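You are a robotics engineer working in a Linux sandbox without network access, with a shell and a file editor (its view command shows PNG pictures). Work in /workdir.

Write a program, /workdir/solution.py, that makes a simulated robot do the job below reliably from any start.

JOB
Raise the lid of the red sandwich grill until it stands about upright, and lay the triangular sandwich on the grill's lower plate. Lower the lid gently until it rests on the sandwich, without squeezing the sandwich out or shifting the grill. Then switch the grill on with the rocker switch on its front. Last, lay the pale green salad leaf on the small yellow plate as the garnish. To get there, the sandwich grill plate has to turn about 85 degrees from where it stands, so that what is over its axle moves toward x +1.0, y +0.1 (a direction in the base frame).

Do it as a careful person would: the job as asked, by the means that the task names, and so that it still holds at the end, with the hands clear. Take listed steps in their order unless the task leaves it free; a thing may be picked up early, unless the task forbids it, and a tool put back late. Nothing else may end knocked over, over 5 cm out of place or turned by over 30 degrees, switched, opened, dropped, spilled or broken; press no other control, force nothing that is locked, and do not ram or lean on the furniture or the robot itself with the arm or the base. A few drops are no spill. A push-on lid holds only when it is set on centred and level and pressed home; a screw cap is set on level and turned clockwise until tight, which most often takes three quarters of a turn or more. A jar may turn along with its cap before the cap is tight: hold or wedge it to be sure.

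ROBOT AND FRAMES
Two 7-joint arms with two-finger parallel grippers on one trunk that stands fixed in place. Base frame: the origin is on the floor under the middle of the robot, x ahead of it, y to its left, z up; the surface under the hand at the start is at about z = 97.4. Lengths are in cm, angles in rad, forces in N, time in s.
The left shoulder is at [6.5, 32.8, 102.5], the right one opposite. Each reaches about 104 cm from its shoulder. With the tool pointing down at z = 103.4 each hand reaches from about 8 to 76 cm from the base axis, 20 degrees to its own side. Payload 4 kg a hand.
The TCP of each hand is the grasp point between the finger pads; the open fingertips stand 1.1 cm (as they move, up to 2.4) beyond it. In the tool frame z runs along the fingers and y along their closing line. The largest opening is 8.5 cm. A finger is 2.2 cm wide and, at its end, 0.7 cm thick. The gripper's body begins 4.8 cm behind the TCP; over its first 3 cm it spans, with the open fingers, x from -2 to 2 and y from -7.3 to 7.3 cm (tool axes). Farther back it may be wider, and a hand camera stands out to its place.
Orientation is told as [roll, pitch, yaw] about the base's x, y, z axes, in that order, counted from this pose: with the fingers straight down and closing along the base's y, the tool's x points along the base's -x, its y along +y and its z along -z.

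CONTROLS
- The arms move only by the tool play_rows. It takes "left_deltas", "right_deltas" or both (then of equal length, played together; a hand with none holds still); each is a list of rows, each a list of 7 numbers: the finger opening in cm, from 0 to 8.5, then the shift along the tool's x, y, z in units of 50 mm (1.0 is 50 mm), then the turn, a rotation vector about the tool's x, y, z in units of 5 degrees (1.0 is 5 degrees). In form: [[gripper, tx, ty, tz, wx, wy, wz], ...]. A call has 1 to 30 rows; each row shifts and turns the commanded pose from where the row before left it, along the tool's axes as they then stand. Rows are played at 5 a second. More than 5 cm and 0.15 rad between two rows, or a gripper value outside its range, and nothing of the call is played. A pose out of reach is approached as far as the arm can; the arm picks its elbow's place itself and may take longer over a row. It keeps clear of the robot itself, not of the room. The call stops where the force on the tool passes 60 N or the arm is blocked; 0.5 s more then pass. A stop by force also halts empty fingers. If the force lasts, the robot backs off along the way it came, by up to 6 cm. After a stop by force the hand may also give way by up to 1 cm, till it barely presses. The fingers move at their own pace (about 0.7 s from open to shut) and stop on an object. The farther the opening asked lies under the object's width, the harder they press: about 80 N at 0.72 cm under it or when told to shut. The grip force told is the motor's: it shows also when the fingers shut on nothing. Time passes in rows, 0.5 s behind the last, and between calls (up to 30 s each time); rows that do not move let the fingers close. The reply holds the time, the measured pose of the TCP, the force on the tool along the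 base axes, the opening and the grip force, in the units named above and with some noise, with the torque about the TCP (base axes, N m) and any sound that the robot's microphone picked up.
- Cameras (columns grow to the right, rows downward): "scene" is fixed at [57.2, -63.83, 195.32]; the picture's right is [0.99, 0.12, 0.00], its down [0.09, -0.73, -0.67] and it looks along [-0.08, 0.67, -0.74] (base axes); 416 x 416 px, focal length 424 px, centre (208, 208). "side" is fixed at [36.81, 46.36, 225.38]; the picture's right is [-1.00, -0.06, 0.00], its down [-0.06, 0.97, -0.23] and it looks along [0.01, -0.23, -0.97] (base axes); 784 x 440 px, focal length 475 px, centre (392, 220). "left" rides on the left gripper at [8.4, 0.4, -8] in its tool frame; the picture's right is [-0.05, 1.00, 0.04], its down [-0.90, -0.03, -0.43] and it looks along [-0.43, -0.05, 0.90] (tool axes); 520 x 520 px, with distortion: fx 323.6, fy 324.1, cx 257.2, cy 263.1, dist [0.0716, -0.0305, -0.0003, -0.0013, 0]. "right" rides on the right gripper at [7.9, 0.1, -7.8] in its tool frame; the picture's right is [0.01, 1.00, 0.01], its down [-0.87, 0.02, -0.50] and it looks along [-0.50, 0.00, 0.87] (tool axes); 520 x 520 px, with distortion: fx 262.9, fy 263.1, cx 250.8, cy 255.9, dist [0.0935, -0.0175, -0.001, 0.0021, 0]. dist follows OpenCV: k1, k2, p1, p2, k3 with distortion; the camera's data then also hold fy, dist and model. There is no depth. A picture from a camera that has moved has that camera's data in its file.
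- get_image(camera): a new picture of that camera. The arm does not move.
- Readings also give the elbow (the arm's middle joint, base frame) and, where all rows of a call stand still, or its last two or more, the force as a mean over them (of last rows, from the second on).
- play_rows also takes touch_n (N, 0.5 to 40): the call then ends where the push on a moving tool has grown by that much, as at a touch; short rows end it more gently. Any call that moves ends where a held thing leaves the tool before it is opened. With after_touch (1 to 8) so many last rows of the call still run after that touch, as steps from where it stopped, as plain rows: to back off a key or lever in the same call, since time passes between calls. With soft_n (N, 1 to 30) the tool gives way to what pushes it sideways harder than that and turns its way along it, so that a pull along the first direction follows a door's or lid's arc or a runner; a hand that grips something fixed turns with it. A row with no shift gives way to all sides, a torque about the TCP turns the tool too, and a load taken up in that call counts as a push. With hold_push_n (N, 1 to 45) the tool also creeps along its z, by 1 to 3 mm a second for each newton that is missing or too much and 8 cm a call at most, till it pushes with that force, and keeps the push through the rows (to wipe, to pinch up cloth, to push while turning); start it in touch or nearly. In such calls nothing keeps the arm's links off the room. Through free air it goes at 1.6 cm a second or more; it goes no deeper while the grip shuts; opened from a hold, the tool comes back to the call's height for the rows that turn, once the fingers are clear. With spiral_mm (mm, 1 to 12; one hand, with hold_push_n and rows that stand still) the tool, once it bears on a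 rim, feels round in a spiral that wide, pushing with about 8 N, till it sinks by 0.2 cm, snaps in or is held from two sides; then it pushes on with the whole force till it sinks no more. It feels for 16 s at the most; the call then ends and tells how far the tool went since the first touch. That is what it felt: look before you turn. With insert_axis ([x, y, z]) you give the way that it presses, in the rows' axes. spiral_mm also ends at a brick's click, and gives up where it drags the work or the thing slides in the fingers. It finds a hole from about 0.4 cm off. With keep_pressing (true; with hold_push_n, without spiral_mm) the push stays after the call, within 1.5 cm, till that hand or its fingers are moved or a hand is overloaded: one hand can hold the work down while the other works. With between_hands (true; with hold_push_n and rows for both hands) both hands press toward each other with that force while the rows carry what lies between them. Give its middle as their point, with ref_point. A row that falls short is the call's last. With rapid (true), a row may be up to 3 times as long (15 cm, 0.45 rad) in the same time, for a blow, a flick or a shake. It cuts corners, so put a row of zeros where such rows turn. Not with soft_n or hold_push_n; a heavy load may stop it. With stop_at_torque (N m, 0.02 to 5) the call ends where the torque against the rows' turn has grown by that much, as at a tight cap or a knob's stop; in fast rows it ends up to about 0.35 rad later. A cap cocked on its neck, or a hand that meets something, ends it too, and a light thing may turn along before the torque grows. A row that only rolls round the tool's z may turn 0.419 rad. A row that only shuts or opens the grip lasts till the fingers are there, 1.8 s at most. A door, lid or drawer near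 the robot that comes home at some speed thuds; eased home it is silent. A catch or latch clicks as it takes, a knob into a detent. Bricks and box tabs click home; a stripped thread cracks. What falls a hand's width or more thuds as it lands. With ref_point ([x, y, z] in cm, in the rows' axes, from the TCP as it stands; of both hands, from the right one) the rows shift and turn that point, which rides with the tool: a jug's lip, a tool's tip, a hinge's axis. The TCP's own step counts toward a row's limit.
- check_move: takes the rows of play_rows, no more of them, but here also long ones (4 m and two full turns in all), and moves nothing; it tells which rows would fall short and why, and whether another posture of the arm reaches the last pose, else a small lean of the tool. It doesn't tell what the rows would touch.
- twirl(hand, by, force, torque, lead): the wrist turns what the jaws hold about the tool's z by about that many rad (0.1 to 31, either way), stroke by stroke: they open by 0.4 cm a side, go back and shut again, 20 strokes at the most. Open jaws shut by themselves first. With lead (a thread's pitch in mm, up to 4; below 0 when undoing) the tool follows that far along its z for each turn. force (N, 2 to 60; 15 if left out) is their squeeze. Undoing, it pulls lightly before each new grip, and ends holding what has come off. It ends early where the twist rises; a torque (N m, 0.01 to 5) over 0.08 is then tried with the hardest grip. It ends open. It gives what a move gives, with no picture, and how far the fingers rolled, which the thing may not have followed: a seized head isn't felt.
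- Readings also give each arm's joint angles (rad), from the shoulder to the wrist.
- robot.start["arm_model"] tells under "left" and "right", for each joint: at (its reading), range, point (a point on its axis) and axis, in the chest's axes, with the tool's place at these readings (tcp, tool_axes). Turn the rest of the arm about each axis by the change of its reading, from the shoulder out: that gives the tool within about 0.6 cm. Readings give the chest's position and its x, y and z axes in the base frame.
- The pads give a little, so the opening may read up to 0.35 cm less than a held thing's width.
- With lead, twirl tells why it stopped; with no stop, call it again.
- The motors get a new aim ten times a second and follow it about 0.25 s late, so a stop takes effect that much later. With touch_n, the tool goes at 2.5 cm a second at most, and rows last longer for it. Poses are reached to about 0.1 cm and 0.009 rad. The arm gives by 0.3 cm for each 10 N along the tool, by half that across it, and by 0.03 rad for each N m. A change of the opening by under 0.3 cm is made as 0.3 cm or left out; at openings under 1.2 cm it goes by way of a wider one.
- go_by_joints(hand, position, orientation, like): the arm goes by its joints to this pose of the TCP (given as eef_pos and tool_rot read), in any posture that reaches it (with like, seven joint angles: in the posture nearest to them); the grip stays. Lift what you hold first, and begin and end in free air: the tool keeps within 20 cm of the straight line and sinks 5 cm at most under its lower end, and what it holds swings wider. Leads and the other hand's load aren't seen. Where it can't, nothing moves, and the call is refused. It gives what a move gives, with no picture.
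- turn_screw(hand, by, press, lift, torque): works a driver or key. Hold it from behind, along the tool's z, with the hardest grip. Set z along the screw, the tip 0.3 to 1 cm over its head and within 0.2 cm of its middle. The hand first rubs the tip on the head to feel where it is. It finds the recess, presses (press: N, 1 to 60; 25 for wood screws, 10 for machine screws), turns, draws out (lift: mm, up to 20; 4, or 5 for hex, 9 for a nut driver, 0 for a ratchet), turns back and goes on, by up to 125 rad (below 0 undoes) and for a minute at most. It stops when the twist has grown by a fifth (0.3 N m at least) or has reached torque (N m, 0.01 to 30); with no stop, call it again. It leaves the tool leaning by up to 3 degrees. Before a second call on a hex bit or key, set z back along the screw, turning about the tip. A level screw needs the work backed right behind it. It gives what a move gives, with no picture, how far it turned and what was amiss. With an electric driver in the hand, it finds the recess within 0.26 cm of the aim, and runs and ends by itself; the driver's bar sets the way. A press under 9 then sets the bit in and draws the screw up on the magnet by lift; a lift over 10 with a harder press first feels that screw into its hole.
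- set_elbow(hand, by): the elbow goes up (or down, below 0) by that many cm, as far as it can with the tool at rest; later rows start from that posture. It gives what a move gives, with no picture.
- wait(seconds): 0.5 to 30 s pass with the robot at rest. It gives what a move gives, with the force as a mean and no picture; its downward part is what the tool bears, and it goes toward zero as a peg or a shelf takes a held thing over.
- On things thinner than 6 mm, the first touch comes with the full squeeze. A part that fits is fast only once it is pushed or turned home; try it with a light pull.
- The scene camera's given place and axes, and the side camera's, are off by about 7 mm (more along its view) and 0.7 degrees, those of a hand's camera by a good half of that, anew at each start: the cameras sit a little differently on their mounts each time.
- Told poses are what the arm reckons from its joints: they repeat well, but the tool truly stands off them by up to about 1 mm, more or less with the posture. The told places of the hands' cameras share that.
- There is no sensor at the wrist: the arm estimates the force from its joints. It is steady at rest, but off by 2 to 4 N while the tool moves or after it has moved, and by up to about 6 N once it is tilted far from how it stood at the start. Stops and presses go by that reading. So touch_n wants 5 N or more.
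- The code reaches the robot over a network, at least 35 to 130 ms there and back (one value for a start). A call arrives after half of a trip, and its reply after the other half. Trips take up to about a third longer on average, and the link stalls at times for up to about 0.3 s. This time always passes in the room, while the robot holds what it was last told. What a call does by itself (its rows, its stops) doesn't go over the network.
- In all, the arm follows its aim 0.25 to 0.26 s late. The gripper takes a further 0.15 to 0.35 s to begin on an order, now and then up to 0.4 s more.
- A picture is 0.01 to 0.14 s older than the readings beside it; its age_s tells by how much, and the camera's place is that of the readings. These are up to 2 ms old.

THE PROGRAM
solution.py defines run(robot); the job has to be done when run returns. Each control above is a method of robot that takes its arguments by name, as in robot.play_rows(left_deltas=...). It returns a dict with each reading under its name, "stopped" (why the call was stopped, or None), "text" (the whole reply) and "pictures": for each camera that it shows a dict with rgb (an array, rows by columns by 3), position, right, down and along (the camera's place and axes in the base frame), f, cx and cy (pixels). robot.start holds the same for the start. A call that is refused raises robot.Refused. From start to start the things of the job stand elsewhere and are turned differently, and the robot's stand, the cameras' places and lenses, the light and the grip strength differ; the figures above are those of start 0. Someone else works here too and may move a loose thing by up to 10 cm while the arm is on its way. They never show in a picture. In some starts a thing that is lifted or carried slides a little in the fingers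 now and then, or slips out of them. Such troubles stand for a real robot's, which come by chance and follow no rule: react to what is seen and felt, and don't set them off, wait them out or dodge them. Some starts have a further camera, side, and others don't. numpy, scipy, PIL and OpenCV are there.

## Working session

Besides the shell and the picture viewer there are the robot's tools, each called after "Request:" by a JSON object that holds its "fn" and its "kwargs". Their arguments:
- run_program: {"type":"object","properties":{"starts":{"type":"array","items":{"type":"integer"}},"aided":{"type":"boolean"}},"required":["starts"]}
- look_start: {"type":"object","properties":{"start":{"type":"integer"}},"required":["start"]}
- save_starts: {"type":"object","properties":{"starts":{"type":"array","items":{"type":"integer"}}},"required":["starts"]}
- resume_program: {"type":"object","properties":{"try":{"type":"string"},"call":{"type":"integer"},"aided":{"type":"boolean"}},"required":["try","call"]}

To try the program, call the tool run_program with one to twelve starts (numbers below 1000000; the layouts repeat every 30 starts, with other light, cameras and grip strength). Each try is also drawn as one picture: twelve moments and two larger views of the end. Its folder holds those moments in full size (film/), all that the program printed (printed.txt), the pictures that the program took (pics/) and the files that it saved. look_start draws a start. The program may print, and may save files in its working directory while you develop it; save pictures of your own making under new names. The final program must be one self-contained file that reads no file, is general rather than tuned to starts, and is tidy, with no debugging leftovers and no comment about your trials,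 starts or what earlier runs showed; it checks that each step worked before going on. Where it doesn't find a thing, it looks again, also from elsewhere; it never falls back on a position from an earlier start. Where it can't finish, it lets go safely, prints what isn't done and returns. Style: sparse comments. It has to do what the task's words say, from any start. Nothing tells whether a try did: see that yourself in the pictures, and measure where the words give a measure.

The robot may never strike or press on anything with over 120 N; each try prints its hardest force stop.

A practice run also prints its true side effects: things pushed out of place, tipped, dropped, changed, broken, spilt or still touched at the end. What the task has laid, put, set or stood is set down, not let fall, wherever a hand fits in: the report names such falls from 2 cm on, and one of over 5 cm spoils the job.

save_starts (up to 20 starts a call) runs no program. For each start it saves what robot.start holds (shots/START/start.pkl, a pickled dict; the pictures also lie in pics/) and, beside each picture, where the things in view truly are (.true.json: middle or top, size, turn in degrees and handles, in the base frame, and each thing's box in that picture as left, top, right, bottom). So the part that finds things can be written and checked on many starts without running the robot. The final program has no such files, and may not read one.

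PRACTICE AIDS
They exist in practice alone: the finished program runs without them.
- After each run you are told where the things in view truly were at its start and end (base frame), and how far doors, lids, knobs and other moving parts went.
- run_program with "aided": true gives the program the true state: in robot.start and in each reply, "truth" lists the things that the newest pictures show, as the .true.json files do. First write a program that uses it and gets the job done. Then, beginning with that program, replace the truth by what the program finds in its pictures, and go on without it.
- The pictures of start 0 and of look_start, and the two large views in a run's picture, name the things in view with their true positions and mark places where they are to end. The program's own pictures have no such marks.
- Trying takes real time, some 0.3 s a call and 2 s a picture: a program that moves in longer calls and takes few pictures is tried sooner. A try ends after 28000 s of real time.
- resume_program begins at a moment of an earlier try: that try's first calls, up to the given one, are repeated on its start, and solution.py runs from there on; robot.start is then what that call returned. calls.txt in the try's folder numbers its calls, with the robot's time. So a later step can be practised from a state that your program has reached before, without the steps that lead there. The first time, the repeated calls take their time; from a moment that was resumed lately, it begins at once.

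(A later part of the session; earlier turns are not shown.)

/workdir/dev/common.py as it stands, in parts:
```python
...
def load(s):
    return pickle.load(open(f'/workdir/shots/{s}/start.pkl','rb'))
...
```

```bash
cd /workdir; cat src/d_room.py src/e_arm.py dev/debug.py; cat dev/mk.sh; cat dev/sm.py
```

```text
# ---------------------------------------------------------------- clearance

class Solid:
    """A convex obstacle, given by model points at a pose."""

    def __init__(self, pose, points, tilt=0):
        self.normals = BALL @ (rz(pose[3]) @ ry(tilt)).T
        self.offsets = (placed(pose, points) @ self.normals.T).max(0)

    def distance(self, points):
        return (points @ self.normals.T - self.offsets).max(1)


# What stands round the grill, in the grill's frame.
COUNTER_EDGE = -40
OVEN = box([-11.5, 29.8, 0], [22, 80, 26.8])
COOKER = prism(ring(16) * 13 + [-0.3, -40.6, 0], 0, 26.5)
NEIGHBOURS = [
    OVEN, COOKER,
    box([-14.7, 31.5, 2], [-11, 36.5, 23]),      # oven dials
    box([-16, 40, 20], [-11, 80, 26]),           # oven handle
    box([-3.5, -30, 14], [3, -24.4, 18.5]),      # cooker handle
    box([-14.8, -43, 3], [-12, -38, 8]),         # cooker dial
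    box([-38, -70, 0], [-18, -43, 9.5]),         # cups
    box([-38, 50, 0], [-14, 75, 5.5]),           # bread
    box([-5.5, -90, 50], [25, 24, 120]),         # wall cupboard
    box([-10.5, -90, 57], [25, 24, 120]),        # its handles
    box([23, -90, 0], [40, 90, 120]),            # wall
]


def grill_solids(pose):
    angle = pose[5]
    lid = [LID, box([-13.5, -14.5, 6.2], [12, 14.5, 9]), *HANDLE]
    return ([Solid(pose, BODY), Solid(pose, box([-13.4, -14.5, 5], [14, 14.5, 6.3]))]
            + [Solid(pose, with_lid(part, angle), angle) for part in lid])


def finger_balls(opening):
    """Balls (x, y, z, radius) in the tool frame that fill the finger pads."""
    y, tip = opening / 2 + 0.35, tip_reach(opening)
    return np.array([(x, s * y, tip - z, 0.5) for x in (-0.6, 0.6) for s in (-1, 1) for z in (0.5, 2.3)])


def hand_balls(opening):
    """The same for the finger links, the gripper's body, the cameras and the wrist."""
    half, tip = opening / 2, tip_reach(opening)
    balls = [(0, 0, -9.6, 3.9), (0, 0, -13, 4), (0, 0, -18, 4.4), (0, 0, -24, 4.8), (0, 0, -31, 6),
             (8.9, 0, -9.2, 2.9), (5.5, 0, -11.5, 1.6), (6.3, 0, -15.7, 2.3)]
    for s in (-1, 1):
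        balls += [(0, s * (half + 1.7), tip - 4.6, 1.7), (0, s * 4.3, -9.3, 2), (6.3, s * 3.6, -15.7, 2.3),
                  (-4.6, s * 0.8, -8.7, 2.3)] + [(x, s * (4.9 + half / 5), -6.6, 1.6) for x in (-0.8, 0.8)]
    return np.array(balls)


def gaps(poses, balls, solids, floor=-np.inf):
    """For each tool pose, the least gap between the balls and the solids or the floor."""
    points = np.concatenate([p + balls[:, :3] @ R.T for p, R in poses])
    distance = np.min([points[:, 2] - floor] + [s.distance(points) for s in solids], 0)
    return (distance.reshape(len(poses), -1) - balls[:, 3]).min(1)


def tightness(gap):
    """A cost that is 0 from 3 cm of room on and rises ever faster below."""
    return np.maximum(3 - gap, 0) ** 2 / 3


# ---------------------------------------------------------------- the arms

UPPER_ARM, FOREARM, HAND_LENGTH = 42.1, 31.4, 31.0
EASY_POSTURE = [0.0, 0.0, 0.0, 1.6, 0.0, 1.2, 0.0]


class Arm:
    """One arm. A pose is (position, tool axes); `goal` is the commanded pose, from which rows count."""

    def __init__(self, robot, hand):
        self.robot, self.hand = robot, hand
        self.side = 1 if hand == 'left' else -1
        self.shoulder = np.array([6.5, 32.8 * self.side, 102.5])
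        self.opening = OPEN
        self.mount = np.zeros(6)
        self.read(robot.start)
        self.goal = self.p, self.R
        picture = robot.start['pictures'][hand]
        self.eye = (np.array(picture['position']) - self.p) @ self.R
        self.gaze = np.array(picture['along']) @ self.R

    def read(self, reply):
        self.text, self.stopped = reply['text'], reply['stopped']
        self.p = np.array(reply[self.hand + '_eef_pos'])
        self.R = Rot.from_euler('xyz', reply[self.hand + '_tool_rot']).as_matrix() @ DOWN
        self.force = np.array(reply[self.hand + '_force'])
        self.width = reply[self.hand + '_width']
        self.squeeze = reply[self.hand + '_gripper_force']
        self.joints = np.array(reply[self.hand + '_joint angles'])

    def twist(self, p, R):
        """The tool's turn about its own axis, counted so that it never wraps inside the wrist's range."""
        heading = bearing(p - self.shoulder)
        return heading + (bearing((between(R[:, 2], -UP) @ R @ DOWN)[:, 0]) - heading) % 360

    def strain(self, p, R, straight_wrist=False):
        """0 for an easy pose; about 1 where the arm comes to one of its limits or to the trunk."""
        wrist = p - HAND_LENGTH * R[:, 2] - self.shoulder
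        reach = norm(wrist)
        lift = np.arccos(np.clip((UPPER_ARM ** 2 + reach ** 2 - FOREARM ** 2) / (2 * UPPER_ARM * reach), -1, 1))
        elbow = rz(bearing(wrist)) @ ry(-np.degrees(np.arcsin(wrist[2] / reach) + lift))[:, 0] * UPPER_ARM
        across = np.cross(R[:, 2], wrist - elbow)
        bend = bearing([(wrist - elbow) @ R[:, 2], norm(across)])
        roll = max(abs(bearing([across @ R[:, 1], across @ R[:, 0]])), abs(self.twist(p, R) - bearing(p - self.shoulder) - 180))
        limits = [0, (reach - 67) / 4, (38 - reach) / 10, (bend - 100) / 15, (26 - norm((wrist + self.shoulder)[:2])) / 12]
        return max(limits + ([] if straight_wrist else [(35 - bend) / 30, (roll - 110) / 45]))

    def line(self, start, end, step=4.0, turn=7.5):
        """Poses from after `start` up to `end`, at most `step` cm and `turn` degrees apart."""
        (p0, R0), (p1, R1) = start, end
        swing = Rot.from_matrix(between(R0[:, 2], R1[:, 2])).as_rotvec()
        t0, t1 = self.twist(p0, R0), self.twist(p1, R1)
        count = int(max(norm(p1 - p0) / step, (abs(t1 - t0) + 1.2 * np.degrees(norm(swing))) / turn)) + 1
        return [(p0 + (p1 - p0) * s, between(-UP, Rot.from_rotvec(swing * s).apply(R0[:, 2])) @ rz(t0 + (t1 - t0) * s) @ DOWN)
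                for s in np.arange(1, count + 1) / count]

    def path(self, stops, **pace):
        return [pose for a, b in zip([self.goal, *stops], stops) for pose in self.line(a, b, **pace)]

    def rows(self, poses, openings=None):
        openings = [self.opening] * len(poses) if openings is None else openings
        return [[float(opening), *((p1 - p0) @ R0 / 5).tolist(), *(Rot.from_matrix(R0.T @ R1).as_rotvec(degrees=True) / 5).tolist()]
                for (p0, R0), (p1, R1), opening in zip([self.goal, *poses], poses, openings)]

    def play(self, poses, openings=None, **options):
        """Plays one row a pose; tells whether the last one was reached."""
        rows = self.rows(poses, openings)
        self.opening = rows[-1][0]
        for i in range(0, len(rows), 30):
            self.read(self.robot.play_rows(**{self.hand + '_deltas': rows[i:i + 30]}, **options))
            if self.stopped or 'out of reach' in self.text or norm(self.p - poses[:i + 30][-1][0]) > 2:
                self.goal = self.p, self.R
                return False
        self.goal = poses[-1]
        return True

    def go(self, *stops, step=4.0, turn=7.5, **options):
        return self.play(self.path(stops, step=step, turn=turn), **options)

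    def settle(self, pose):
        """In free air: takes out what is left between the measured pose and this one."""
        self.goal = self.p, self.R
        return self.go(pose, step=2)

    def grip(self, opening):
        for _ in range(3):
            if self.play([self.goal], [opening]):
                return

    def swing_to(self, pose):
        p, R = pose
        try:
            self.read(self.robot.go_by_joints(hand=self.hand, position=p.tolist(), like=EASY_POSTURE,
                                              orientation=Rot.from_matrix(R @ DOWN).as_euler('xyz').tolist()))
        except self.robot.Refused:
            return False
        self.goal = self.p, self.R
        return norm(self.p - p) < 2

    def viewpoint(self, eye, target, twist):
        """The tool pose that has the camera at `eye`, looking at `target`."""
        R = rz(twist) @ DOWN
        R = between(R @ self.gaze, np.subtract(target, eye)) @ R
        return np.array(eye, float) - R @ self.eye, R

    def view(self):
        reply = self.robot.get_image(camera=self.hand)
        return View(reply['pictures'][self.hand], self.p, self.R, self.width, self.mount)




# ======== debugging wrapper
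import pickle, functools, time, traceback, sys
np.set_printoptions(precision=2,suppress=True,linewidth=250)
LOG=[]; ST={'truth':{}, 't':0}
def _truth(r):
    for t in r.get('truth') or []: ST['truth'][t['name']]=t
def _tr():
    T=ST['truth']; o=[]
    for n,k in (('sandwich grill plate','lid'),('sandwich grill','gr'),('sandwich','sw'),('endive leaf','lf')):
        if n in T: t=T[n]; o.append(f"{k}{t['now'] if 'now' in t else t['centre']}{'' if k=='lid' else (t.get('yaw'),t.get('tilt'))}".replace(' ',''))
    return o
_read=Arm.read
def read(s,r):
    _read(s,r); _truth(r); ST['t']=r['time']
Arm.read=read
def _who():
    return '<'.join(f.name for f in traceback.extract_stack()[::-1] if f.name not in('w','_who','play','go','<genexpr>','view','fo','swing_to','_show','run','<module>','reach','settle'))[:26]
def _show(s,ok):
    ex=[l[:230] for l in s.text.split('\n') if not l.startswith(('left_','right_','chest','time')) and 'joints allow' not in l]
    tr=_tr(); ch=[x for x in tr if x not in ST.get('last',[])]; ST['last']=tr
    print(f" {ST['t']:.0f} {s.hand[0]} {_who()}",'' if ok else 'SHORT',s.p,'e',s.p-s.goal[0],f'w{s.width}/{s.squeeze} F',s.force,'q',s.joints.round(1),*ex,*ch)
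_play=Arm.play
def play(s,*a,**k):
    ok=_play(s,*a,**k); _show(s,ok); return ok
Arm.play=play
_sw=Arm.swing_to
def swing_to(s,*a,**k):
    ok=_sw(s,*a,**k); print(' JOINTS',end=''); _show(s,ok); return ok
Arm.swing_to=swing_to
def view(s):
    r=s.robot.get_image(camera=s.hand); _truth(r); J=ST['job']
    LOG.append(dict(who=_who(),pic=r['pictures'][s.hand],p=s.p,R=s.R,w=s.width,mount=s.mount.copy(),hand=s.hand,truth=dict(ST['truth']),grill=J.grill,site=J.site,things=dict(J.things)))
    tr=_tr(); ch=[x for x in tr if x not in ST.get('last',[])]; ST['last']=tr
    print('  VIEW',len(LOG)-1,_who(),*ch)
    return View(r['pictures'][s.hand],s.p,s.R,s.width,s.mount)
Arm.view=view
_fo=fit_outline
def fo(views,*a,**k):
    r=_fo(views,*a,**k)
    if r[1]>0.6 or 'spot' not in _who(): print('   fit',_who()[:12],r[0],'k%.3f m%.2f v%.2f'%(r[0][4],r[1],r[2]),views[0].mount*[1,1,1,57,57,57] if len(views)>1 else '')
    return r
fit_outline=fo
def _wrap(name,show=lambda r:r):
    f=getattr(Job,name)
    def w(s,*a,**k):
        ST['job']=s; r=f(s,*a,**k); print('*',name,*[x.name for x in a if isinstance(x,Kind)],show(r)); return r
    setattr(Job,name,w)
def _ori(R): return 'tilt%.0f head%.0f tw%.0f'%(np.degrees(np.arccos(-R[2,2])),bearing(R[:,2]),bearing((between(R[:,2],-UP)@R@DOWN)[:,0])%360)
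for n in ['get_ready','find_grill','raise_lid','load_sandwich','lower_lid','switch_on','garnish','choose_hold','detect','holds','lamp_glow','swing','take_bar']:
    if hasattr(Job,n): _wrap(n)
_wrap('plan_grip',lambda r:(r[0][0],_ori(r[0][1]))); _wrap('plan_press',lambda r:(r[0],_ori(r[1])))
_run=run
def run(robot):
    try: _run(robot)
    except Exception: traceback.print_exc(file=sys.stdout); ST['crash']=traceback.format_exc()[-600:]
    pickle.dump(LOG,open('log.pkl','wb'))
    print(' '*1500,ST.get('crash',''))
#!/bin/bash
cd /workdir; cat src/[a-z]_*.py > solution.py; [ "$1" = d ] && cat dev/debug.py >> solution.py; python3 -c "import solution" && wc -l solution.py
import sys,glob,re,numpy as np
sys.path.insert(0,'/workdir/dev'); import common
for d in sorted(glob.glob(f'/workdir/runs/{sys.argv[1]}*')):
    L=open(d+'/printed.txt').read().split('\n'); s=int(d.split('start')[-1]); o,R,k=common.gframe(s); out=[]
    num=lambda t:np.array(re.findall(r'-?\d+\.?\d*(?:e-?\d+)?',t),float)
    F=[];Q=[]
    for l in L:
        l=re.sub(' +',' ',l)
        if 'fit find_grill' in l: v=num(l); g=f"g{(v[:3]-o).round(2)} yaw{v[3]-np.degrees(np.arctan2(R[1,0],R[0,0])):.1f} k{100*(v[6]-k):.1f} m{v[7]}"
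        if l.startswith('* find_grill'): out.append(g)
        m=re.search(r'F \[(.*?)\] q \[(.*?)\]',l)
        if m:
            f=num(m[1]); F.append((np.linalg.norm(f),l.split()[0]+':'+l.split()[2][:10])); Q.append(num(m[2]))
        if 'SHORT' in l or ('heard' in l and 'switch_on' not in l): out.append('\n   !'+' '.join(l.split()[:4])+' '+l.split('] ',4)[-1][:130].replace('; the commanded pose is now the measured one','')+'\n   ')
        elif 'JOINTS' in l and 'get_ready' not in l: out.append('J')
        elif l.startswith('* choose_hold'): out.append('H'+','.join(str(int(x)) for x in num(l)))
        elif l.startswith(('* plan_grip','* plan_press')): out.append(l.split()[2][:2].replace('(a','pr')+':'+l.split("'")[1].replace('tilt','t').replace(' head','h').replace(' tw','w'))
        elif l.startswith('* detect') and 'None' in l: out.append('no-'+l.split()[2][:2])
        elif l.startswith('* holds') and 'False' in l: out.append('NOTHELD')
        elif l.startswith('* take_bar False'): out.append('NOBAR')
        elif l.startswith('* lamp'): out.append('L'+l.split()[-1][:-2])
        elif l.startswith('* swing') and num(l)[0]>60: out.append('top%.0f'%num(l)[0])
        elif 'grip<pick<load' in l and 'w8.5' not in l: out.append(re.search(r'w[\d.]+/[\d.]+',l)[0])
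        elif l.startswith(('Stopped','Traceback')): out.append('\n   '+l)
    F.sort(reverse=True); Q=np.array(Q[4:])
    print(d.split('/')[-1],*out,'\n    F',[f'{a:.0f}@{b}' for a,b in F[:3]],'qmax',abs(Q).max(0),'q6min',Q[:,5].min())
```

```bash
cd /workdir; ls runs | tail -12; awk '/\* switch_on/{f=1} f' runs/011_start22/printed.txt | sed 's/  */ /g' | cut -c1-230 | head -90
```

```text
008_start22
008_start29
008_start3
008_start5
008_start8
009_start0
010_start0
010_start3
011_start10
011_start22
011_start24
011_start29
* switch_on None
 207 r travel<garnish<_run_code<_ [ 35.39 -3.55 107.66] e [-0.16 -0.01 0.03] w0.0/15.5 F [ 1.7 -0.6 2.3] q [-0.2 0.6 -1.7 1.7 0.9 1.4 -1.4]
 209 r travel<unwind<freshen<garn [ 38.13 -30.08 121.98] e [ 0.13 -0.08 -0.02] w0.0/15.4 F [-1.3 3. -0.2] q [-1.2 0.6 -2.4 1.6 0.8 1.8 -1.2]
 JOINTS 215 r unwind<freshen<garnish<_ru [ 38.07 -30.01 122.02] e [0. 0. 0.] w0.0/15.0 F [-1. 0.4 0.8] q [-0.2 -0.3 -0.2 1.6 -0. 1.4 -0.2]
 217 r grip<garnish<_run_code<_ru [ 38.07 -30. 122.02] e [0. 0.01 0. ] w4.95/0.0 F [-1. 0.4 0.9] q [-0.2 -0.3 -0.2 1.6 -0. 1.4 -0.2]
 219 r travel<look<find<garnish<_ [ 31.27 -14.88 111.56] e [-0.05 0.04 -0.01] w4.95/0.2 F [2.9 0. 1.1] q [ 0.1 -0.4 -0.3 2. -0.2 1. 0.3]
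 VIEW 17 look<find<garnish<_run_cod
 fit spot<detect< [ 37.43 -12.39 89.48 0.38 0.92] k0.917 m1.00 v0.91 
* detect plate [ 37.43 -12.39 89.48 0.38 0.92]
 221 r travel<look<find<garnish<_ [ 33.12 4.09 111.69] e [0.1 0.02 0.06] w4.95/0.1 F [1. 2.9 2.3] q [ 0.3 0.1 -0.8 1.7 0.1 0.9 -0.1]
 VIEW 18 look<find<garnish<_run_cod
 fit spot<detect< [ 28.72 16.66 89.48 193.05 0.92] k0.916 m0.62 v1.00 
 fit spot<detect< [ 28.74 16.54 89.48 373.28 0.92] k0.920 m0.79 v1.00 
* detect leaf [ 28.74 16.54 89.48 373.28 0.92]
 223 r grip<pick<garnish<_run_cod [ 33.11 4.08 111.69] e [0.09 0.01 0.06] w6.35/0.0 F [0.3 2.7 1.7] q [ 0.3 0.1 -0.8 1.7 0.1 0.9 -0.1]
* plan_grip leaf (array([28.74, 16.54, 92.26]), 'tilt10 head103 tw283')
 226 r travel<pick<garnish<_run_c [28.82 16.05 94.48] e [-0.01 -0.1 -0.1 ] w6.35/0.0 F [ 1.1 -0.3 1.6] q [ 0.6 0.7 -0.8 1.4 0.5 1.1 0.3]
 VIEW 19 pick<garnish<_run_code<_ru
 fit spot<detect< [28.53 16.68 89.48 13.45 0.91] k0.911 m0.81 v1.00 
* detect leaf [28.53 16.68 89.48 13.45 0.91]
 227 r pick<garnish<_run_code<_ru [28.65 16.31 94.69] e [0.02 0.03 0.11] w6.35/0.0 F [-0.1 0.8 3. ] q [ 0.6 0.7 -0.8 1.5 0.5 1.1 0.3]
 228 r pick<garnish<_run_code<_ru [28.59 16.74 92.38] e [0.06 0.06 0.12] w6.35/0.1 F [ 1.1 -0.8 3.1] q [ 0.6 0.7 -0.8 1.5 0.5 1. 0.3]
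 230 r grip<pick<garnish<_run_cod [28.62 16.81 92.86] e [0.09 0.13 0.6 ] w3.88/6.9 F [-0.2 2.8 9.4] q [ 0.6 0.7 -0.8 1.5 0.5 1. 0.3] lf[28.7,16.9,90.3](16.0,0)
 232 r pick<garnish<_run_code<_ru [28.7 16.33 94.73] e [0.07 0.05 0.15] w3.4/0.7 F [-0.2 1.8 1.1] q [ 0.6 0.7 -0.8 1.4 0.5 1.1 0.3] lf[28.9,16.4,91.9](16.0,1)
 VIEW 20 pick<garnish<_run_code<_ru
* holds True
 235 r travel<carry<serve<garnish [ 37.32 -12.52 95.5 ] e [-0.11 -0.13 -0.14] w3.4/0.1 F [-0.4 2.3 3.2] q [-0.4 0.4 -1.1 1.9 0.3 1. 1. ] lf[37.5,-11.7,92.6](13.0,28)
 VIEW 21 carry<serve<garnish<_run_c
* holds True
* detect plate None
 239 r travel<put_back<serve<garn [28.55 16.68 95.13] e [ 0.02 -0. -0.13] w3.4/1.0 F [0.6 0.7 0.7] q [ 0.6 0.7 -0.8 1.4 0.5 1.1 0.3] lf[28.6,17.3,92.4](12.0,28)
 241 r set_down<put_back<serve<ga [28.46 16.72 92.52] e [-0.07 0.04 0.26] w3.75/8.1 F [-1.6 0.6 9.2] q [ 0.6 0.7 -0.8 1.5 0.5 1. 0.3] lf[28.8,17.2,90.5](16.0,0)
 244 r grip<open_hand<set_down<pu [28.45 16.69 92.69] e [-0.08 0.01 0.43] w5.55/0.0 F [2.4 1.1 1.8] q [ 0.6 0.7 -0.8 1.5 0.5 1. 0.3] lf[28.6,17.1,90.1](15.0,0)
 245 r open_hand<set_down<put_bac [28.63 16.28 94.38] e [ 0.02 -0.04 -0. ] w5.55/0.0 F [-1. 0.8 0.8] q [ 0.6 0.7 -0.8 1.5 0.5 1.1 0.3]
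 246 r grip<garnish<_run_code<_ru [28.61 16.27 94.36] e [-0. -0.05 -0.02] w5.55/0.0 F [-1.1 0.8 0.9] q [ 0.6 0.7 -0.8 1.5 0.5 1.1 0.3]
 249 r travel<look<find<garnish<_ [ 31.17 -14.87 111.6 ] e [-0.15 0.06 0.03] w5.55/0.0 F [0.5 4.3 2. ] q [ 0.1 -0.4 -0.3 2. -0.2 1. 0.3]
 VIEW 22 look<find<garnish<_run_cod
 fit spot<detect< [ 43.69 -23.14 89.48 0.66 0.92] k0.919 m1.00 v0.64 
* detect plate [ 43.69 -23.14 89.48 0.66 0.92]
 252 r travel<look<find<garnish<_ [ 25.88 13.04 111.82] e [ 0.08 0.02 -0.22] w5.55/0.0 F [-0.4 1.3 2.4] q [ 0.4 0.2 -0.8 1.5 0. 1. 0.5]
 VIEW 23 look<find<garnish<_run_cod
 fit spot<detect< [ 28.45 17.13 89.48 196.09 0.96] k0.959 m0.70 v1.00 
 fit spot<detect< [ 28.47 17.19 89.48 377.07 0.95] k0.946 m0.80 v1.00 
* detect leaf [ 28.47 17.19 89.48 377.07 0.95]
 254 r grip<pick<garnish<_run_cod [ 25.89 12.98 111.84] e [ 0.09 -0.04 -0.2 ] w6.45/0.1 F [0. 0.3 2.4] q [ 0.4 0.2 -0.8 1.5 0. 1. 0.5]
* plan_grip leaf (array([28.47, 17.19, 92.33]), 'tilt20 head-73 tw287')
 257 r travel<pick<garnish<_run_c [28.2 18.04 94.59] e [-0.02 0.04 -0.07] w6.45/0.1 F [ 0.8 -0.6 3.2] q [ 1.1 1. -0.5 0.8 0.6 1.8 0.4]
 VIEW 24 pick<garnish<_run_code<_ru
* detect leaf None
 260 r travel<look<find<pick<garn [ 25.9 13.35 111.85] e [ 0.08 -0.14 0.07] w6.45/0.2 F [1. 1. 0.4] q [ 0.4 0.2 -0.8 1.5 0. 1. 0.5]
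 VIEW 25 look<find<pick<garnish<_ru
 fit spot<detect< [ 28.42 17.17 89.48 196.8 0.96] k0.958 m0.67 v1.00 
 fit spot<detect< [ 28.43 17.19 89.48 377.29 0.95] k0.951 m0.80 v1.00 
* detect leaf [ 28.43 17.19 89.48 377.29 0.95]
 263 r travel<pick<garnish<_run_c [28.06 18.03 94.66] e [-0.16 0.03 0. ] w6.45/0.1 F [-0.3 1.7 2.6] q [ 1.1 1. -0.5 0.8 0.6 1.8 0.4]
 264 r pick<garnish<_run_code<_ru [28.14 18.01 94.59] e [-0.04 0.01 -0.07] w6.45/0.1 F [-0.1 1.8 3.2] q [ 1.1 1. -0.5 0.8 0.6 1.8 0.4]
 265 r pick<garnish<_run_code<_ru [28.46 17.19 92.28] e [ 0.03 0. -0.05] w6.45/0.1 F [0.9 1.5 2.9] q [ 1.1 1. -0.5 0.9 0.6 1.7 0.4]
 266 r grip<pick<garnish<_run_cod [28.44 17.27 92.8 ] e [0.01 0.08 0.47] w3.85/6.8 F [0.9 2. 8.1] q [ 1.1 0.9 -0.5 0.9 0.6 1.7 0.4] lf[28.7,17.2,90.4](15.0,0)
 268 r pick<garnish<_run_code<_ru [28.2 18.03 94.59] e [ 0.02 0.03 -0.07] w3.35/0.8 F [1.1 2.1 1.8] q [ 1.1 1. -0.5 0.8 0.6 1.8 0.4] lf[28.4,17.9,91.9](15.0,0)
 VIEW 26 pick<garnish<_run_code<_ru
* holds True
 272 r travel<carry<serve<garnish [ 43.76 -23.14 95.89] e [0.07 0. 0.17] w3.35/0.7 F [-0.6 3.7 3.1] q [ 0.2 0.4 -0.5 1.7 0.5 1.3 0.8] lf[43.8,-23.1,93.2](0.0,0)
 VIEW 27 carry<serve<garnish<_run_c
* holds True
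 fit spot<detect< [ 43.52 -23.04 89.48 -2.77 0.91] k0.906 m0.92 v0.74 
* detect plate [ 43.52 -23.04 89.48 -2.77 0.91]
 274 r set_down<serve<garnish<_ru [ 43.79 -23.1 93.51] e [0.1 0.04 0.29] w3.48/3.2 F [ 0. -0.7 7.2] q [ 0.2 0.5 -0.5 1.8 0.5 1.2 0.7] lf[43.8,-23.0,90.9](0.0,0)
 276 r grip<open_hand<set_down<se [ 43.6 -23.08 93.47] e [-0.09 0.06 0.25] w5.6/0.1 F [-3.2 1.5 1.7] q [ 0.2 0.5 -0.5 1.8 0.5 1.2 0.7] lf[43.8,-22.5,90.9](1.0,3)
 276 r open_hand<set_down<serve<g [ 43.69 -22.34 95.53] e [0.04 0.02 0.18] w5.67/0.0 F [-0.1 1.9 0.8] q [ 0.2 0.4 -0.5 1.7 0.5 1.3 0.8]
 277 r grip<garnish<_run_code<_ru [ 43.71 -22.35 95.5 ] e [0.06 0.01 0.15] w5.67/0.0 F [-0.1 1.9 0.8] q [ 0.2 0.4 -0.5 1.7 0.5 1.3 0.8]
 282 r travel<look<find<garnish<_ [ 36.73 -24.47 111.55] e [ 0.04 -0.04 0.02] w5.67/0.1 F [-2.2 1.6 2.6] q [-0. -0.3 -0.2 2. -0.1 1. 0.1]
 VIEW 28 look<find<garnish<_run_cod
 fit spot<detect< [ 43.66 -23.16 89.48 0.21 0.91] k0.915 m1.00 v0.86 
* detect plate [ 43.66 -23.16 89.48 0.21 0.91]
 283 r travel<look<find<garnish<_ [ 36.94 -24.48 112.71] e [-0.02 -0.01 0.01] w5.67/0.1 F [-0.1 3.2 -0.5] q [-0. -0.3 -0.2 2. -0.1 1. 0.2]
 VIEW 29 look<find<garnish<_run_cod
 fit spot<detect< [ 43.86 -22.78 90.17 0.26 0.91] k0.910 m0.99 v1.00 
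 fit spot<detect< [ 43.86 -22.9 90.17 180.19 0.9 ] k0.905 m0.80 v1.00 
 fit spot<detect< [ 43.86 -22.81 90.17 0.41 0.91] k0.909 m0.99 v1.00 
 fit spot<detect< [ 43.86 -23.08 90.17 180.18 0.9 ] k0.904 m0.81 v1.00 
* detect leaf [ 43.86 -22.81 90.17 0.41 0.91]
* garnish None
 285 r travel<withdraw<_run_code< [ 37.92 -29.99 122.03] e [-0.08 0.01 0.03] w5.67/0.0 F [-0.4 2.6 2. ] q [-0.2 -0.3 -0.2 1.6 -0.1 1.4 -0.2]
 287 l travel<withdraw<_run_code< [ 38.08 29.97 121.96] e [ 0.08 -0.03 -0.04] w8.53/0.1 F [-1.6 0.6 1.6] q [-0. -0.3 -0.1 1.6 0. 1.4 0.1]
 
```

```bash
cd /workdir/dev; cat ov.py; cat ds.py; python3 - <<'E'
import pickle
L=pickle.load(open('/workdir/runs/011_start22/log.pkl','rb'))
for i in range(14,len(L)):
    T=L[i]['truth']
    print(i,L[i]['who'],[(n,T[n]['centre']) for n in T if 'plate' in n and 'grill' not in n], [(n,T[n]['centre']) for n in T if 'cup' in n])
E
python3 ov.py 3 0.8 011_start22:17,18,19,20,21,22; ls ../runs/011_start22 ../runs/011_start22/film
```

```text
from ds import *
# ov.py cols scale run:i,j,k ...
cols=int(sys.argv[1]); sc=float(sys.argv[2]); ims=[]
for a in sys.argv[3:]:
    r,ix=a.split(':'); L=runlog(r)
    I=[i for i,e in enumerate(L) if ix in e['who']] if not ix[:1].isdigit() else map(int,ix.split(','))
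    for i in I: ims.append(label(overlay(L[i],sc,L[min(i+1,len(L)-1)]),f"{r.split('start')[-1]} {i} {L[i]['who'][:14]}"))
sheet(ims,cols,'../pics/s.png')
import sys,pickle,numpy as np,cv2,glob,time
src=''.join(open(f).read() for f in sorted(glob.glob('/workdir/src/[a-z]_*.py')))
exec(compile(src,'src','exec'))
import common
from common import sheet,label
np.set_printoptions(precision=2,suppress=True,linewidth=200)
STARTS=[0,1,3,5,8,10,22,29]
def views(s):
    log=pickle.load(open(f'/workdir/runs/008_start{s}/log.pkl','rb'))[:13]
    ml,mr=np.zeros(6),np.zeros(6); V=[]
    for i,e in enumerate(log):
        v=View(e[1],e[3],e[4],8.5,ml if i<9 else mr); v.truth={t['name']:t for t in e[2]}; V.append(v)
    return V
def gtruth(s):
    o,R,k=common.gframe(s); return np.array([*o,bearing(R[:,0]),k])
def draw(v,parts,col=(0,255,255),im=None,sc=1):
    if im is None:
        im=v.rgb.astype(np.uint8).copy(); fr=v.free(); im[~fr]=im[~fr]*0.6+np.array([0,0,90])
        im=cv2.resize(im,None,fx=sc,fy=sc,interpolation=cv2.INTER_CUBIC)
    for part in parts:
        i,j,w=v.outline(part,5); uv=(v.pixels(part[i]+(part[j]-part[i])*w)+0.5)*sc-0.5
        cv2.polylines(im,[np.round(uv*16).astype(np.int32)],True,col,1,cv2.LINE_AA,4)
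    return im
def runlog(run):
    L=pickle.load(open(glob.glob(f'/workdir/runs/{run}/log.pkl')[0],'rb'))
    for e in L: e['v']=View(e['pic'],e['p'],e['R'],e['w'],e['mount'])
    return L
def overlay(e,sc=1,nxt=None):
    v=e['v']; n=nxt or e; im=None
    if n['grill'] is not None: im=draw(v,grill_shape(n['grill'])[0],sc=sc)
    im=draw(v,[placed(n['things'][k.name],k.points) for k in (SANDWICH,LEAF,PLATE) if k.name in n['things']],(255,0,255),im,sc)
    return im
14 look<look_at_grill<change_ [('used plate', [37.4, -12.4, 90.4])] [('rice cup', [36.0, -31.5, 93.6]), ('popping corn cup', [48.1, -40.8, 93.6]), ('can cupboard drawer', [47.0, 30.7, 75.4])]
15 switch_on<_run_code<_run_m [('used plate', [37.4, -12.4, 90.4])] [('rice cup', [36.0, -31.5, 93.6]), ('popping corn cup', [48.1, -40.8, 93.6]), ('can cupboard drawer', [47.0, 30.7, 75.4])]
16 switch_on<_run_code<_run_m [('used plate', [37.4, -12.4, 90.4])] [('rice cup', [36.0, -31.5, 93.6]), ('popping corn cup', [48.1, -40.8, 93.6]), ('can cupboard drawer', [47.0, 30.7, 75.4])]
17 look<find<garnish<_run_cod [('used plate', [37.4, -12.4, 90.4])] [('rice cup', [36.0, -31.5, 93.6]), ('popping corn cup', [48.1, -40.8, 93.6]), ('can cupboard drawer', [47.0, 30.7, 75.4])]
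18 look<find<garnish<_run_cod [('used plate', [37.4, -12.4, 90.4])] [('rice cup', [36.0, -31.5, 93.6]), ('popping corn cup', [48.1, -40.8, 93.6]), ('can cupboard drawer', [47.0, 30.7, 75.4])]
19 pick<garnish<_run_code<_ru [('used plate', [37.4, -12.4, 90.4])] [('rice cup', [36.0, -31.5, 93.6]), ('popping corn cup', [48.1, -40.8, 93.6]), ('can cupboard drawer', [47.0, 30.7, 75.4])]
20 pick<garnish<_run_code<_ru [('used plate', [37.4, -12.4, 90.4])] [('rice cup', [36.0, -31.5, 93.6]), ('popping corn cup', [48.1, -40.8, 93.6]), ('can cupboard drawer', [47.0, 30.7, 75.4])]
21 carry<serve<garnish<_run_c [('used plate', [43.6, -23.2, 90.4])] [('rice cup', [35.9, -32.0, 93.6]), ('popping corn cup', [48.1, -40.8, 93.6]), ('can cupboard drawer', [47.0, 30.7, 75.4])]
22 look<find<garnish<_run_cod [('used plate', [43.6, -23.2, 90.4])] [('rice cup', [35.9, -32.0, 93.6]), ('popping corn cup', [48.1, -40.8, 93.6]), ('can cupboard drawer', [47.0, 30.7, 75.4])]
23 look<find<garnish<_run_cod [('used plate', [43.6, -23.2, 90.4])] [('rice cup', [35.9, -32.0, 93.6]), ('popping corn cup', [48.1, -40.8, 93.6]), ('can cupboard drawer', [47.0, 30.7, 75.4])]
24 pick<garnish<_run_code<_ru [('used plate', [43.6, -23.2, 90.4])] [('rice cup', [35.9, -32.0, 93.6]), ('popping corn cup', [48.1, -40.8, 93.6]), ('can cupboard drawer', [47.0, 30.7, 75.4])]
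25 look<find<pick<garnish<_ru [('used plate', [43.6, -23.2, 90.4])] [('rice cup', [35.9, -32.0, 93.6]), ('popping corn cup', [48.1, -40.8, 93.6]), ('can cupboard drawer', [47.0, 30.7, 75.4])]
26 pick<garnish<_run_code<_ru [('used plate', [43.6, -23.2, 90.4])] [('rice cup', [35.9, -32.0, 93.6]), ('popping corn cup', [48.1, -40.8, 93.6]), ('can cupboard drawer', [47.0, 30.7, 75.4])]
27 carry<serve<garnish<_run_c [('used plate', [43.6, -23.2, 90.4])] [('rice cup', [35.9, -32.0, 93.6]), ('popping corn cup', [48.1, -40.8, 93.6]), ('can cupboard drawer', [47.0, 30.7, 75.4]), ('pan cupboard drawer', [47.6, -57.0, 75.4])]
28 look<find<garnish<_run_cod [('used plate', [43.6, -23.2, 90.4])] [('rice cup', [35.9, -32.0, 93.6]), ('popping corn cup', [48.1, -40.8, 93.6]), ('can cupboard drawer', [47.0, 30.7, 75.4]), ('pan cupboard drawer', [47.6, -57.0, 75.4])]
29 look<find<garnish<_run_cod [('used plate', [43.6, -23.2, 90.4])] [('rice cup', [35.9, -32.0, 93.6]), ('popping corn cup', [48.1, -40.8, 93.6]), ('can cupboard drawer', [47.0, 30.7, 75.4]), ('pan cupboard drawer', [47.6, -57.0, 75.4])]
../runs/011_start22:
calls.txt
film
film.png
log.pkl
pics
printed.txt
solution.py

../runs/011_start22/film:
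00_0s.png
01_25s.png
02_47s.png
03_59s.png
04_76s.png
05_97s.png
06_123s.png
07_149s.png
08_185s.png
09_207s.png
10_245s.png
11_287s.png
```

View /workdir/dev/pics/s.png

```text
The path /workdir/dev/pics/s.png does not exist. Please provide a valid path.
```

View /workdir/pics/s.png

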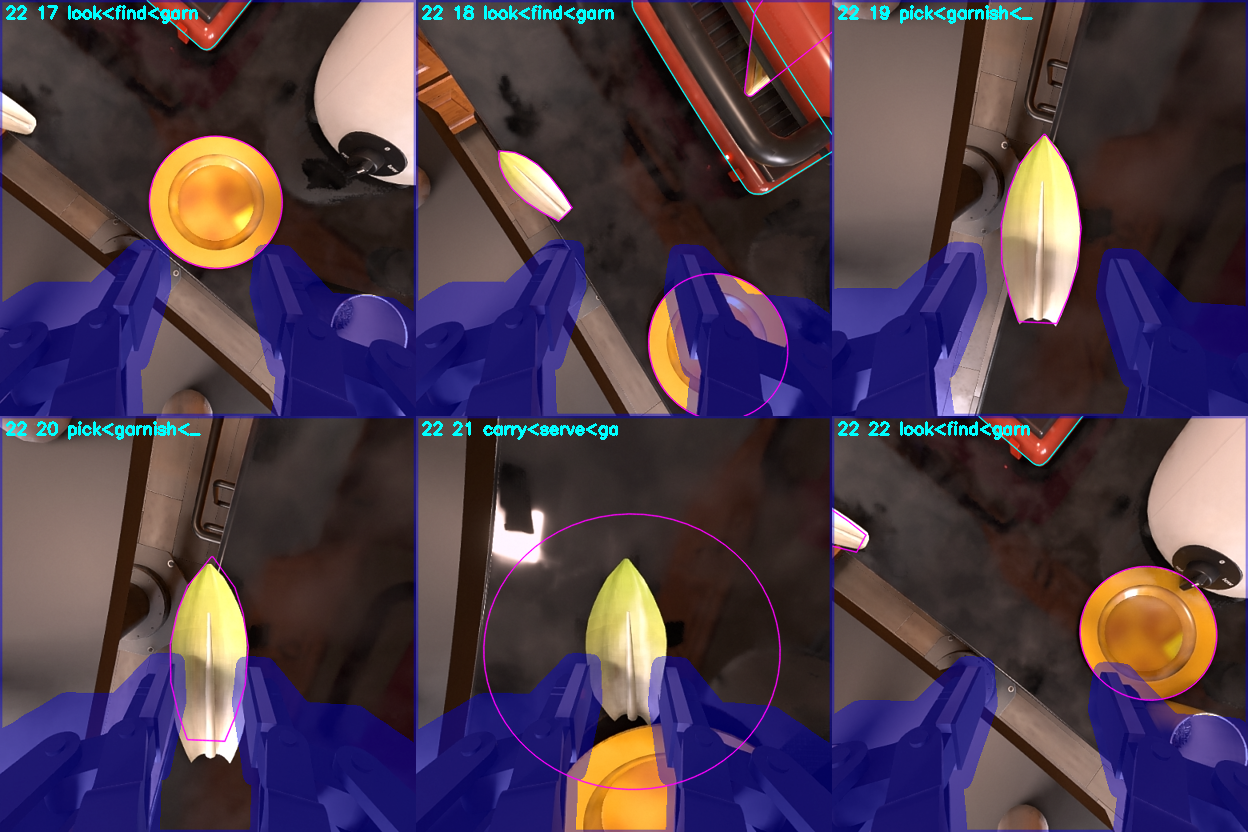

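```bash
cd /workdir; tail -50 runs/011_start22/calls.txt | head -22 | cut -c1-400
```

```text
109 206.9 s play_rows
110 209.1 s play_rows
111 215.4 s go_by_joints
112 217.0 s play_rows
113 219.3 s play_rows
114 219.4 s get_image
115 221.2 s play_rows
116 221.2 s get_image
117 223.1 s play_rows
118 226.0 s play_rows
119 226.0 s get_image
120 227.1 s play_rows
121 228.0 s play_rows
122 230.2 s play_rows
123 232.2 s play_rows
124 232.2 s get_image
125 235.4 s play_rows
126 235.5 s get_image
127 239.0 s play_rows
128 241.3 s play_rows
129 243.9 s play_rows
130 244.8 s play_rows
```

```bash
cd /workdir; awk '/\* switch_on/{f=1} f' runs/011_start10/printed.txt | sed 's/  */ /g; s/q \[[^]]*\]//; s/; the commanded pose is now the measured one//' | grep -v "travel<look" | cut -c1-220 | sed -n '8,95p'
```

```text
 fit spot<detect< [ 43.16 0.51 85.12 210.75 0.84] k0.839 m1.00 v1.00 
 fit spot<detect< [ 43.17 0.48 85.12 390.75 0.85] k0.847 m0.84 v1.00 
 fit spot<detect< [ 43.17 0.49 85.12 210.67 0.84] k0.839 m0.99 v1.00 
 fit spot<detect< [ 43.23 0.37 85.12 390.16 0.85] k0.847 m0.85 v0.97 
 fit spot<detect< [43.08 0.65 85.12 30.32 0.85] k0.846 m0.85 v1.00 
 fit spot<detect< [ 43.15 0.52 85.12 210.57 0.84] k0.838 m1.00 v1.00 
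* detect leaf [ 43.16 0.51 85.12 210.75 0.84]
 199 r grip<pick<garnish<_run_cod [ 37.87 -1.69 106.62] e [0.02 0. 0.07] w5.96/0.1 F [ 0.9 -0.1 1.5] 
* plan_grip leaf (array([43.16, 0.51, 87.93]), 'tilt10 head-59 tw121')
 204 r travel<pick<garnish<_run_c [42.93 0.85 90.13] e [-0.02 -0.01 -0.13] w5.96/0.0 F [ 0.1 -0.2 0.1] 
 VIEW 19 pick<garnish<_run_code<_ru
 fit spot<detect< [43.26 0.58 85.12 30.89 0.83] k0.834 m0.68 v1.00 
 fit spot<detect< [ 43.27 0.58 85.12 210.77 0.83] k0.835 m0.96 v1.00 
* detect leaf [ 43.27 0.58 85.12 210.77 0.83]
 205 r pick<garnish<_run_code<_ru [43.12 0.87 90.29] e [ 0.06 -0.06 0.03] w5.96/0.1 F [ 0.1 -0.5 0.1] 
 206 r pick<garnish<_run_code<_ru [43.3 0.59 88.03] e [0.03 0.01 0.1 ] w5.96/0.0 F [ 0.6 -0.1 0.9] 
 208 r grip<pick<garnish<_run_cod [43.31 0.54 88.19] e [ 0.04 -0.04 0.26] w3.36/4.9 F [-1.2 -0.6 3.7]  lf[43.4,0.7,85.9](-148.0,5)
 210 r pick<garnish<_run_code<_ru [43.03 0.93 90.35] e [-0.03 -0. 0.09] w3.28/0.8 F [ 0.3 -1.2 -1. ]  lf[43.1,1.0,87.9](-148.0,15)
 VIEW 20 pick<garnish<_run_code<_ru
* holds True
 212 r travel<carry<serve<garnish SHORT [ 42.95 -11.85 91. ] e [0. 0. 0.] w3.24/0.6 F [ 0.6 -0.3 -0.2]  stopped in row 6 (right hand): the held thing left the tool lf[43.0,-11.8,88.5](-148.0,18)
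 213 r carry<serve<garnish<_run_c [ 42.93 -11.87 93.03] e [-0.02 -0.02 0.03] w3.24/0.3 F [ 0.8 -1.1 -0.5]  lf[42.9,-11.8,90.5](-148.0,18)
 VIEW 21 carry<serve<garnish<_run_c
* holds True
 214 r travel<carry<serve<garnish [ 42.78 -18.54 91.2 ] e [-0.01 0.02 -0.06] w3.24/0.6 F [-0.8 -0.5 0.2]  lf[42.8,-18.5,88.7](-148.0,18)
 VIEW 22 carry<serve<garnish<_run_c
* holds True
 fit spot<detect< [ 42.88 -18.53 85.12 6.67 0.84] k0.838 m0.90 v0.69 
* detect plate [ 42.88 -18.53 85.12 6.67 0.84]
 216 r set_down<serve<garnish<_ru [ 42.81 -18.55 88.91] e [0.02 0.01 0.15] w3.28/3.9 F [-1. -2. 4.9]  lf[42.8,-18.5,86.4](-148.0,12)
 218 r grip<open_hand<set_down<se [ 42.83 -18.53 88.94] e [0.04 0.03 0.18] w5.24/0.1 F [ 0.1 -1. 0.4]  lf[42.9,-18.5,86.2](-149.0,7)
 219 r open_hand<set_down<serve<g [ 42.57 -18.22 90.86] e [-0.02 0.02 -0.02] w5.24/0.1 F [ 0.1 -0.6 0. ] 
 220 r grip<garnish<_run_code<_ru [ 42.58 -18.21 90.9 ] e [-0.01 0.03 0.02] w5.24/0.0 F [ 0. -0.4 0.1] 
 VIEW 23 look<find<garnish<_run_cod
 fit spot<detect< [ 42.8 -18.55 85.12 -0.14 0.84] k0.836 m1.00 v0.83 
* detect plate [ 42.8 -18.55 85.12 -0.14 0.84]
 VIEW 24 look<find<garnish<_run_cod
 fit spot<detect< [ 44.15 -12.95 85.75 437.89 0.76] k0.760 m0.61 v1.00 
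 fit spot<detect< [ 48.17 -18.28 85.75 180.02 0.86] k0.861 m0.68 v1.00 
* detect leaf [ 48.17 -18.28 85.75 180.02 0.86]
 227 r grip<pick<garnish<_run_cod [ 40.06 -19.78 107.86] e [-0.04 0. -0.07] w6.04/0.0 F [ 0.2 -0.7 0.2] 
* plan_grip leaf (array([ 48.17, -18.28, 88.55]), 'tilt10 head90 tw270')
 230 r travel<pick<garnish<_run_c [ 48.24 -18.71 90.82] e [ 0.07 -0.02 -0.05] w6.04/0.2 F [-0.5 0.7 0.2] 
 VIEW 25 pick<garnish<_run_code<_ru
 fit spot<detect< [ 44.5 -23.68 85.75 287.37 0.83] k0.832 m0.82 v0.51 
* detect leaf None
 VIEW 26 look<find<pick<garnish<_ru
 fit spot<detect< [ 42.94 -18.44 85.75 211.03 0.82] k0.823 m1.00 v0.88 
 fit spot<detect< [ 42.88 -18.32 85.75 390.95 0.82] k0.824 m0.94 v0.88 
 fit spot<detect< [ 43.99 -13.09 85.75 254.73 0.82] k0.822 m0.61 v0.73 
* detect leaf [ 42.94 -18.44 85.75 211.03 0.82]
* plan_grip leaf (array([ 42.94, -18.44, 88.55]), 'tilt10 head-59 tw121')
 241 r travel<pick<garnish<_run_c [ 42.75 -18.14 90.92] e [ 0.02 -0.06 0.05] w6.04/0.0 F [ 0.5 -2.3 -0.2] 
 VIEW 27 pick<garnish<_run_code<_ru
* detect leaf None
 VIEW 28 look<find<pick<garnish<_ru
* detect leaf None
 VIEW 29 look<find<pick<garnish<_ru
* detect leaf None
 VIEW 30 look<find<pick<garnish<_ru
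* detect leaf None
 VIEW 31 look<find<pick<garnish<_ru
 fit spot<detect< [ 46.14 -14.13 85.75 54.23 0.82] k0.818 m0.60 v1.00 
 fit spot<detect< [ 45.56 -13.97 85.75 235.97 0.88] k0.875 m0.64 v1.00 
 fit spot<detect< [ 42.87 -18.4 85.75 211.07 0.84] k0.837 m1.00 v1.00 
 fit spot<detect< [ 42.84 -18.38 85.75 391.04 0.83] k0.834 m0.88 v0.95 
 fit spot<detect< [ 42.57 -13.03 85.75 268.79 0.85] k0.852 m0.60 v0.83 
* detect leaf [ 42.87 -18.4 85.75 211.07 0.84]
 260 r travel<pick<garnish<_run_c [ 42.72 -18.11 90.9 ] e [-0.01 -0.03 0.03] w6.04/0.1 F [ 1.3 -0.9 0.5] 
 261 r pick<garnish<_run_code<_ru [ 42.63 -18.04 90.92] e [-0.03 0.01 0.05] w6.04/0.0 F [ 1.4 -0.7 -0.4] 
 262 r pick<garnish<_run_code<_ru [ 42.8 -18.45 88.5 ] e [-0.07 -0.05 -0.05] w6.04/0.0 F [-0.2 -0.5 0.7] 
 264 r grip<pick<garnish<_run_cod [ 42.87 -18.4 88.76] e [0. 0. 0.21] w3.32/6.0 F [-1.4 -0.6 5.9]  lf[43.0,-18.3,86.3](-147.0,0)
 265 r pick<garnish<_run_code<_ru SHORT [ 42.65 -18.05 90.75] e [0. 0. 0.] w3.24/0.4 F [ 0. -0.9 0.6]  stopped in row 3 (right hand): the held thing left the tool lf[42.7,-18.1,88.2](-147.0,19)
 265 r pick<garnish<_run_code<_ru [ 42.65 -18.04 90.86] e [-0.01 0.01 -0.01] w3.24/0.7 F [ 0.4 -1.2 0.4]  lf[42.7,-18.1,88.3](-147.0,19)
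 VIEW 32 pick<garnish<_run_code<_ru
* holds True
 266 r travel<carry<serve<garnish [ 42.83 -18.56 91.29] e [ 0.03 -0.01 0.04] w3.24/0.8 F [-0.2 -1.1 -0.2]  lf[42.8,-18.6,88.7](-147.0,19)
 VIEW 33 carry<serve<garnish<_run_c
* holds True
 fit spot<detect< [ 42.94 -18.49 85.12 7.36 0.84] k0.838 m0.88 v0.68 
* detect plate [ 42.94 -18.49 85.12 7.36 0.84]
 268 r set_down<serve<garnish<_ru [ 42.75 -18.65 88.89] e [-0.05 -0.1 0.14] w3.28/3.7 F [-1.8 -2.4 4.8]  lf[42.8,-18.6,86.4](-147.0,7)
 270 r grip<open_hand<set_down<se [ 42.76 -18.64 88.91] e [-0.04 -0.09 0.16] w5.36/0.1 F [-0.5 -1.4 0.3]  lf[43.0,-18.8,86.2](-148.0,3)
 270 r open_hand<set_down<serve<g [ 42.57 -18.24 90.9 ] e [-0.03 -0.01 0.02] w5.36/0.1 F [-0.3 -0.4 0.4] 
 274 r travel<unwind<freshen<garn [ 38.16 -29.94 122.05] e [0.16 0.06 0.05] w5.36/0.1 F [ 0.7 -0.2 0.2] 
 JOINTS 276 r unwind<freshen<garnish<_ru [ 38.05 -29.98 122.02] e [0. 0. 0.] w5.36/0.1 F [ 0.1 -1.7 0.3] 
 277 r grip<garnish<_run_code<_ru [ 38.05 -29.98 122.02] e [0. 0. 0.] w5.36/0.1 F [ 0.2 -1.7 0.3] 
 VIEW 34 look<find<garnish<_run_cod
```

```bash
cd /workdir; for s in 24 29; do awk '/\* plan_grip leaf/{f=1} f' runs/011_start$s/printed.txt | sed 's/  */ /g; s/q \[[^]]*\]//; s/; the commanded pose is now the measured one//' | grep -v "travel<look\|fit\|VIEW" | cut -c1-220 | sed -n '3,14p'; done
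```

```text
* detect leaf [ 45.11 -2.71 94.76 187.9 1.04]
 208 r pick<garnish<_run_code<_ru [ 45.01 -4. 100.22] e [-0.05 0.08 0.02] w6.85/0.1 F [-3.9 1.7 -1.6] 
 209 r pick<garnish<_run_code<_ru [45.08 -2.66 97.91] e [-0.03 0.05 0.04] w6.85/0.1 F [-0.7 -0.6 -0.6]  lid12.4
 211 r grip<pick<garnish<_run_cod [45.4 -2.54 98.56] e [0.29 0.17 0.69] w4.03/7.2 F [1.6 0.2 9.6]  lf[45.4,-2.5,95.9](-170.0,0)
 212 r pick<garnish<_run_code<_ru SHORT [45.31 -2.94 98.81] e [0. 0. 0.] w3.97/1.3 F [0.1 0.9 1.1]  stopped in row 1 (right hand): the held thing left the tool lf[45.5,-3.0,96.0](-161.0,0)
 213 r pick<garnish<_run_code<_ru [ 45.05 -4.16 100.1 ] e [-0.01 -0.08 -0.1 ] w3.97/0.6 F [-1.6 1.1 -1.3]  lf[45.2,-4.2,97.1](-161.0,4)
* holds True
 224 r travel<carry<serve<garnish [ 34.89 -26.84 101.24] e [ 0.1 0.04 -0.1 ] w3.97/0.6 F [0.1 0.2 0.5]  lf[34.6,-27.2,98.2](49.0,4)
* holds True
* detect plate [ 34.73 -26.67 94.76 -0.31 1.04]
 226 r set_down<serve<garnish<_ru [ 34.92 -26.85 99.32] e [0.13 0.03 0.48] w4.08/8.1 F [-0.5 -1.1 12.9]  lf[34.6,-27.3,96.5](49.0,0)
 228 r grip<open_hand<set_down<se [ 34.92 -26.84 99.4 ] e [0.13 0.04 0.56] w5.95/0.1 F [ 0.3 -0.6 1.7]  lf[34.6,-27.1,96.4](45.0,2)
* detect leaf [46.45 3.32 99.65 37.9 1.04]
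 223 r pick<garnish<_run_code<_ru [ 46.26 3.59 104.65] e [ 0.06 -0.06 -0.07] w6.86/0.0 F [-0.7 1. 0.9] 
 224 r pick<garnish<_run_code<_ru [ 46.54 3.32 102.31] e [ 0.09 -0. -0.08] w6.86/0.1 F [-1.2 0.6 0.4] 
 225 r grip<pick<garnish<_run_cod [ 46.66 3.45 103.12] e [0.21 0.13 0.73] w4.17/7.0 F [0.9 0.2 9.1]  lf[46.8,3.4,100.7](37.0,0)
 226 r pick<garnish<_run_code<_ru SHORT [ 46.32 3.57 103.89] e [0. 0. 0.] w4.02/0.5 F [-0.9 -0.4 0.6]  stopped in row 3 (right hand): the held thing left the tool lf[46.5,3.7,101.2](32.0,10)
 227 r pick<garnish<_run_code<_ru [ 46.17 3.6 104.74] e [-0.03 -0.05 0.02] w4.02/0.4 F [-0.7 0. 0.3]  lf[46.3,3.7,102.1](32.0,10)
* holds True
 230 r travel<carry<serve<garnish [ 42.22 -21.48 105.83] e [-0.06 -0.04 -0.04] w4.02/1.0 F [-0.7 1.8 0.9]  lf[42.4,-21.4,103.2](32.0,10)
* holds True
* detect plate [ 42.41 -21.66 99.66 -0.86 1.05]
 232 r set_down<serve<garnish<_ru [ 42.27 -21.33 103.78] e [-0.01 0.11 0.41] w4.17/7.8 F [-0.1 -2.2 10.4]  lf[42.6,-21.2,101.4](32.0,0)
 234 r grip<open_hand<set_down<se [ 42.25 -21.29 103.91] e [-0.03 0.15 0.54] w6.04/0.0 F [-0.8 -1.1 0.2]  lf[42.5,-21.2,101.3](35.0,2)
```

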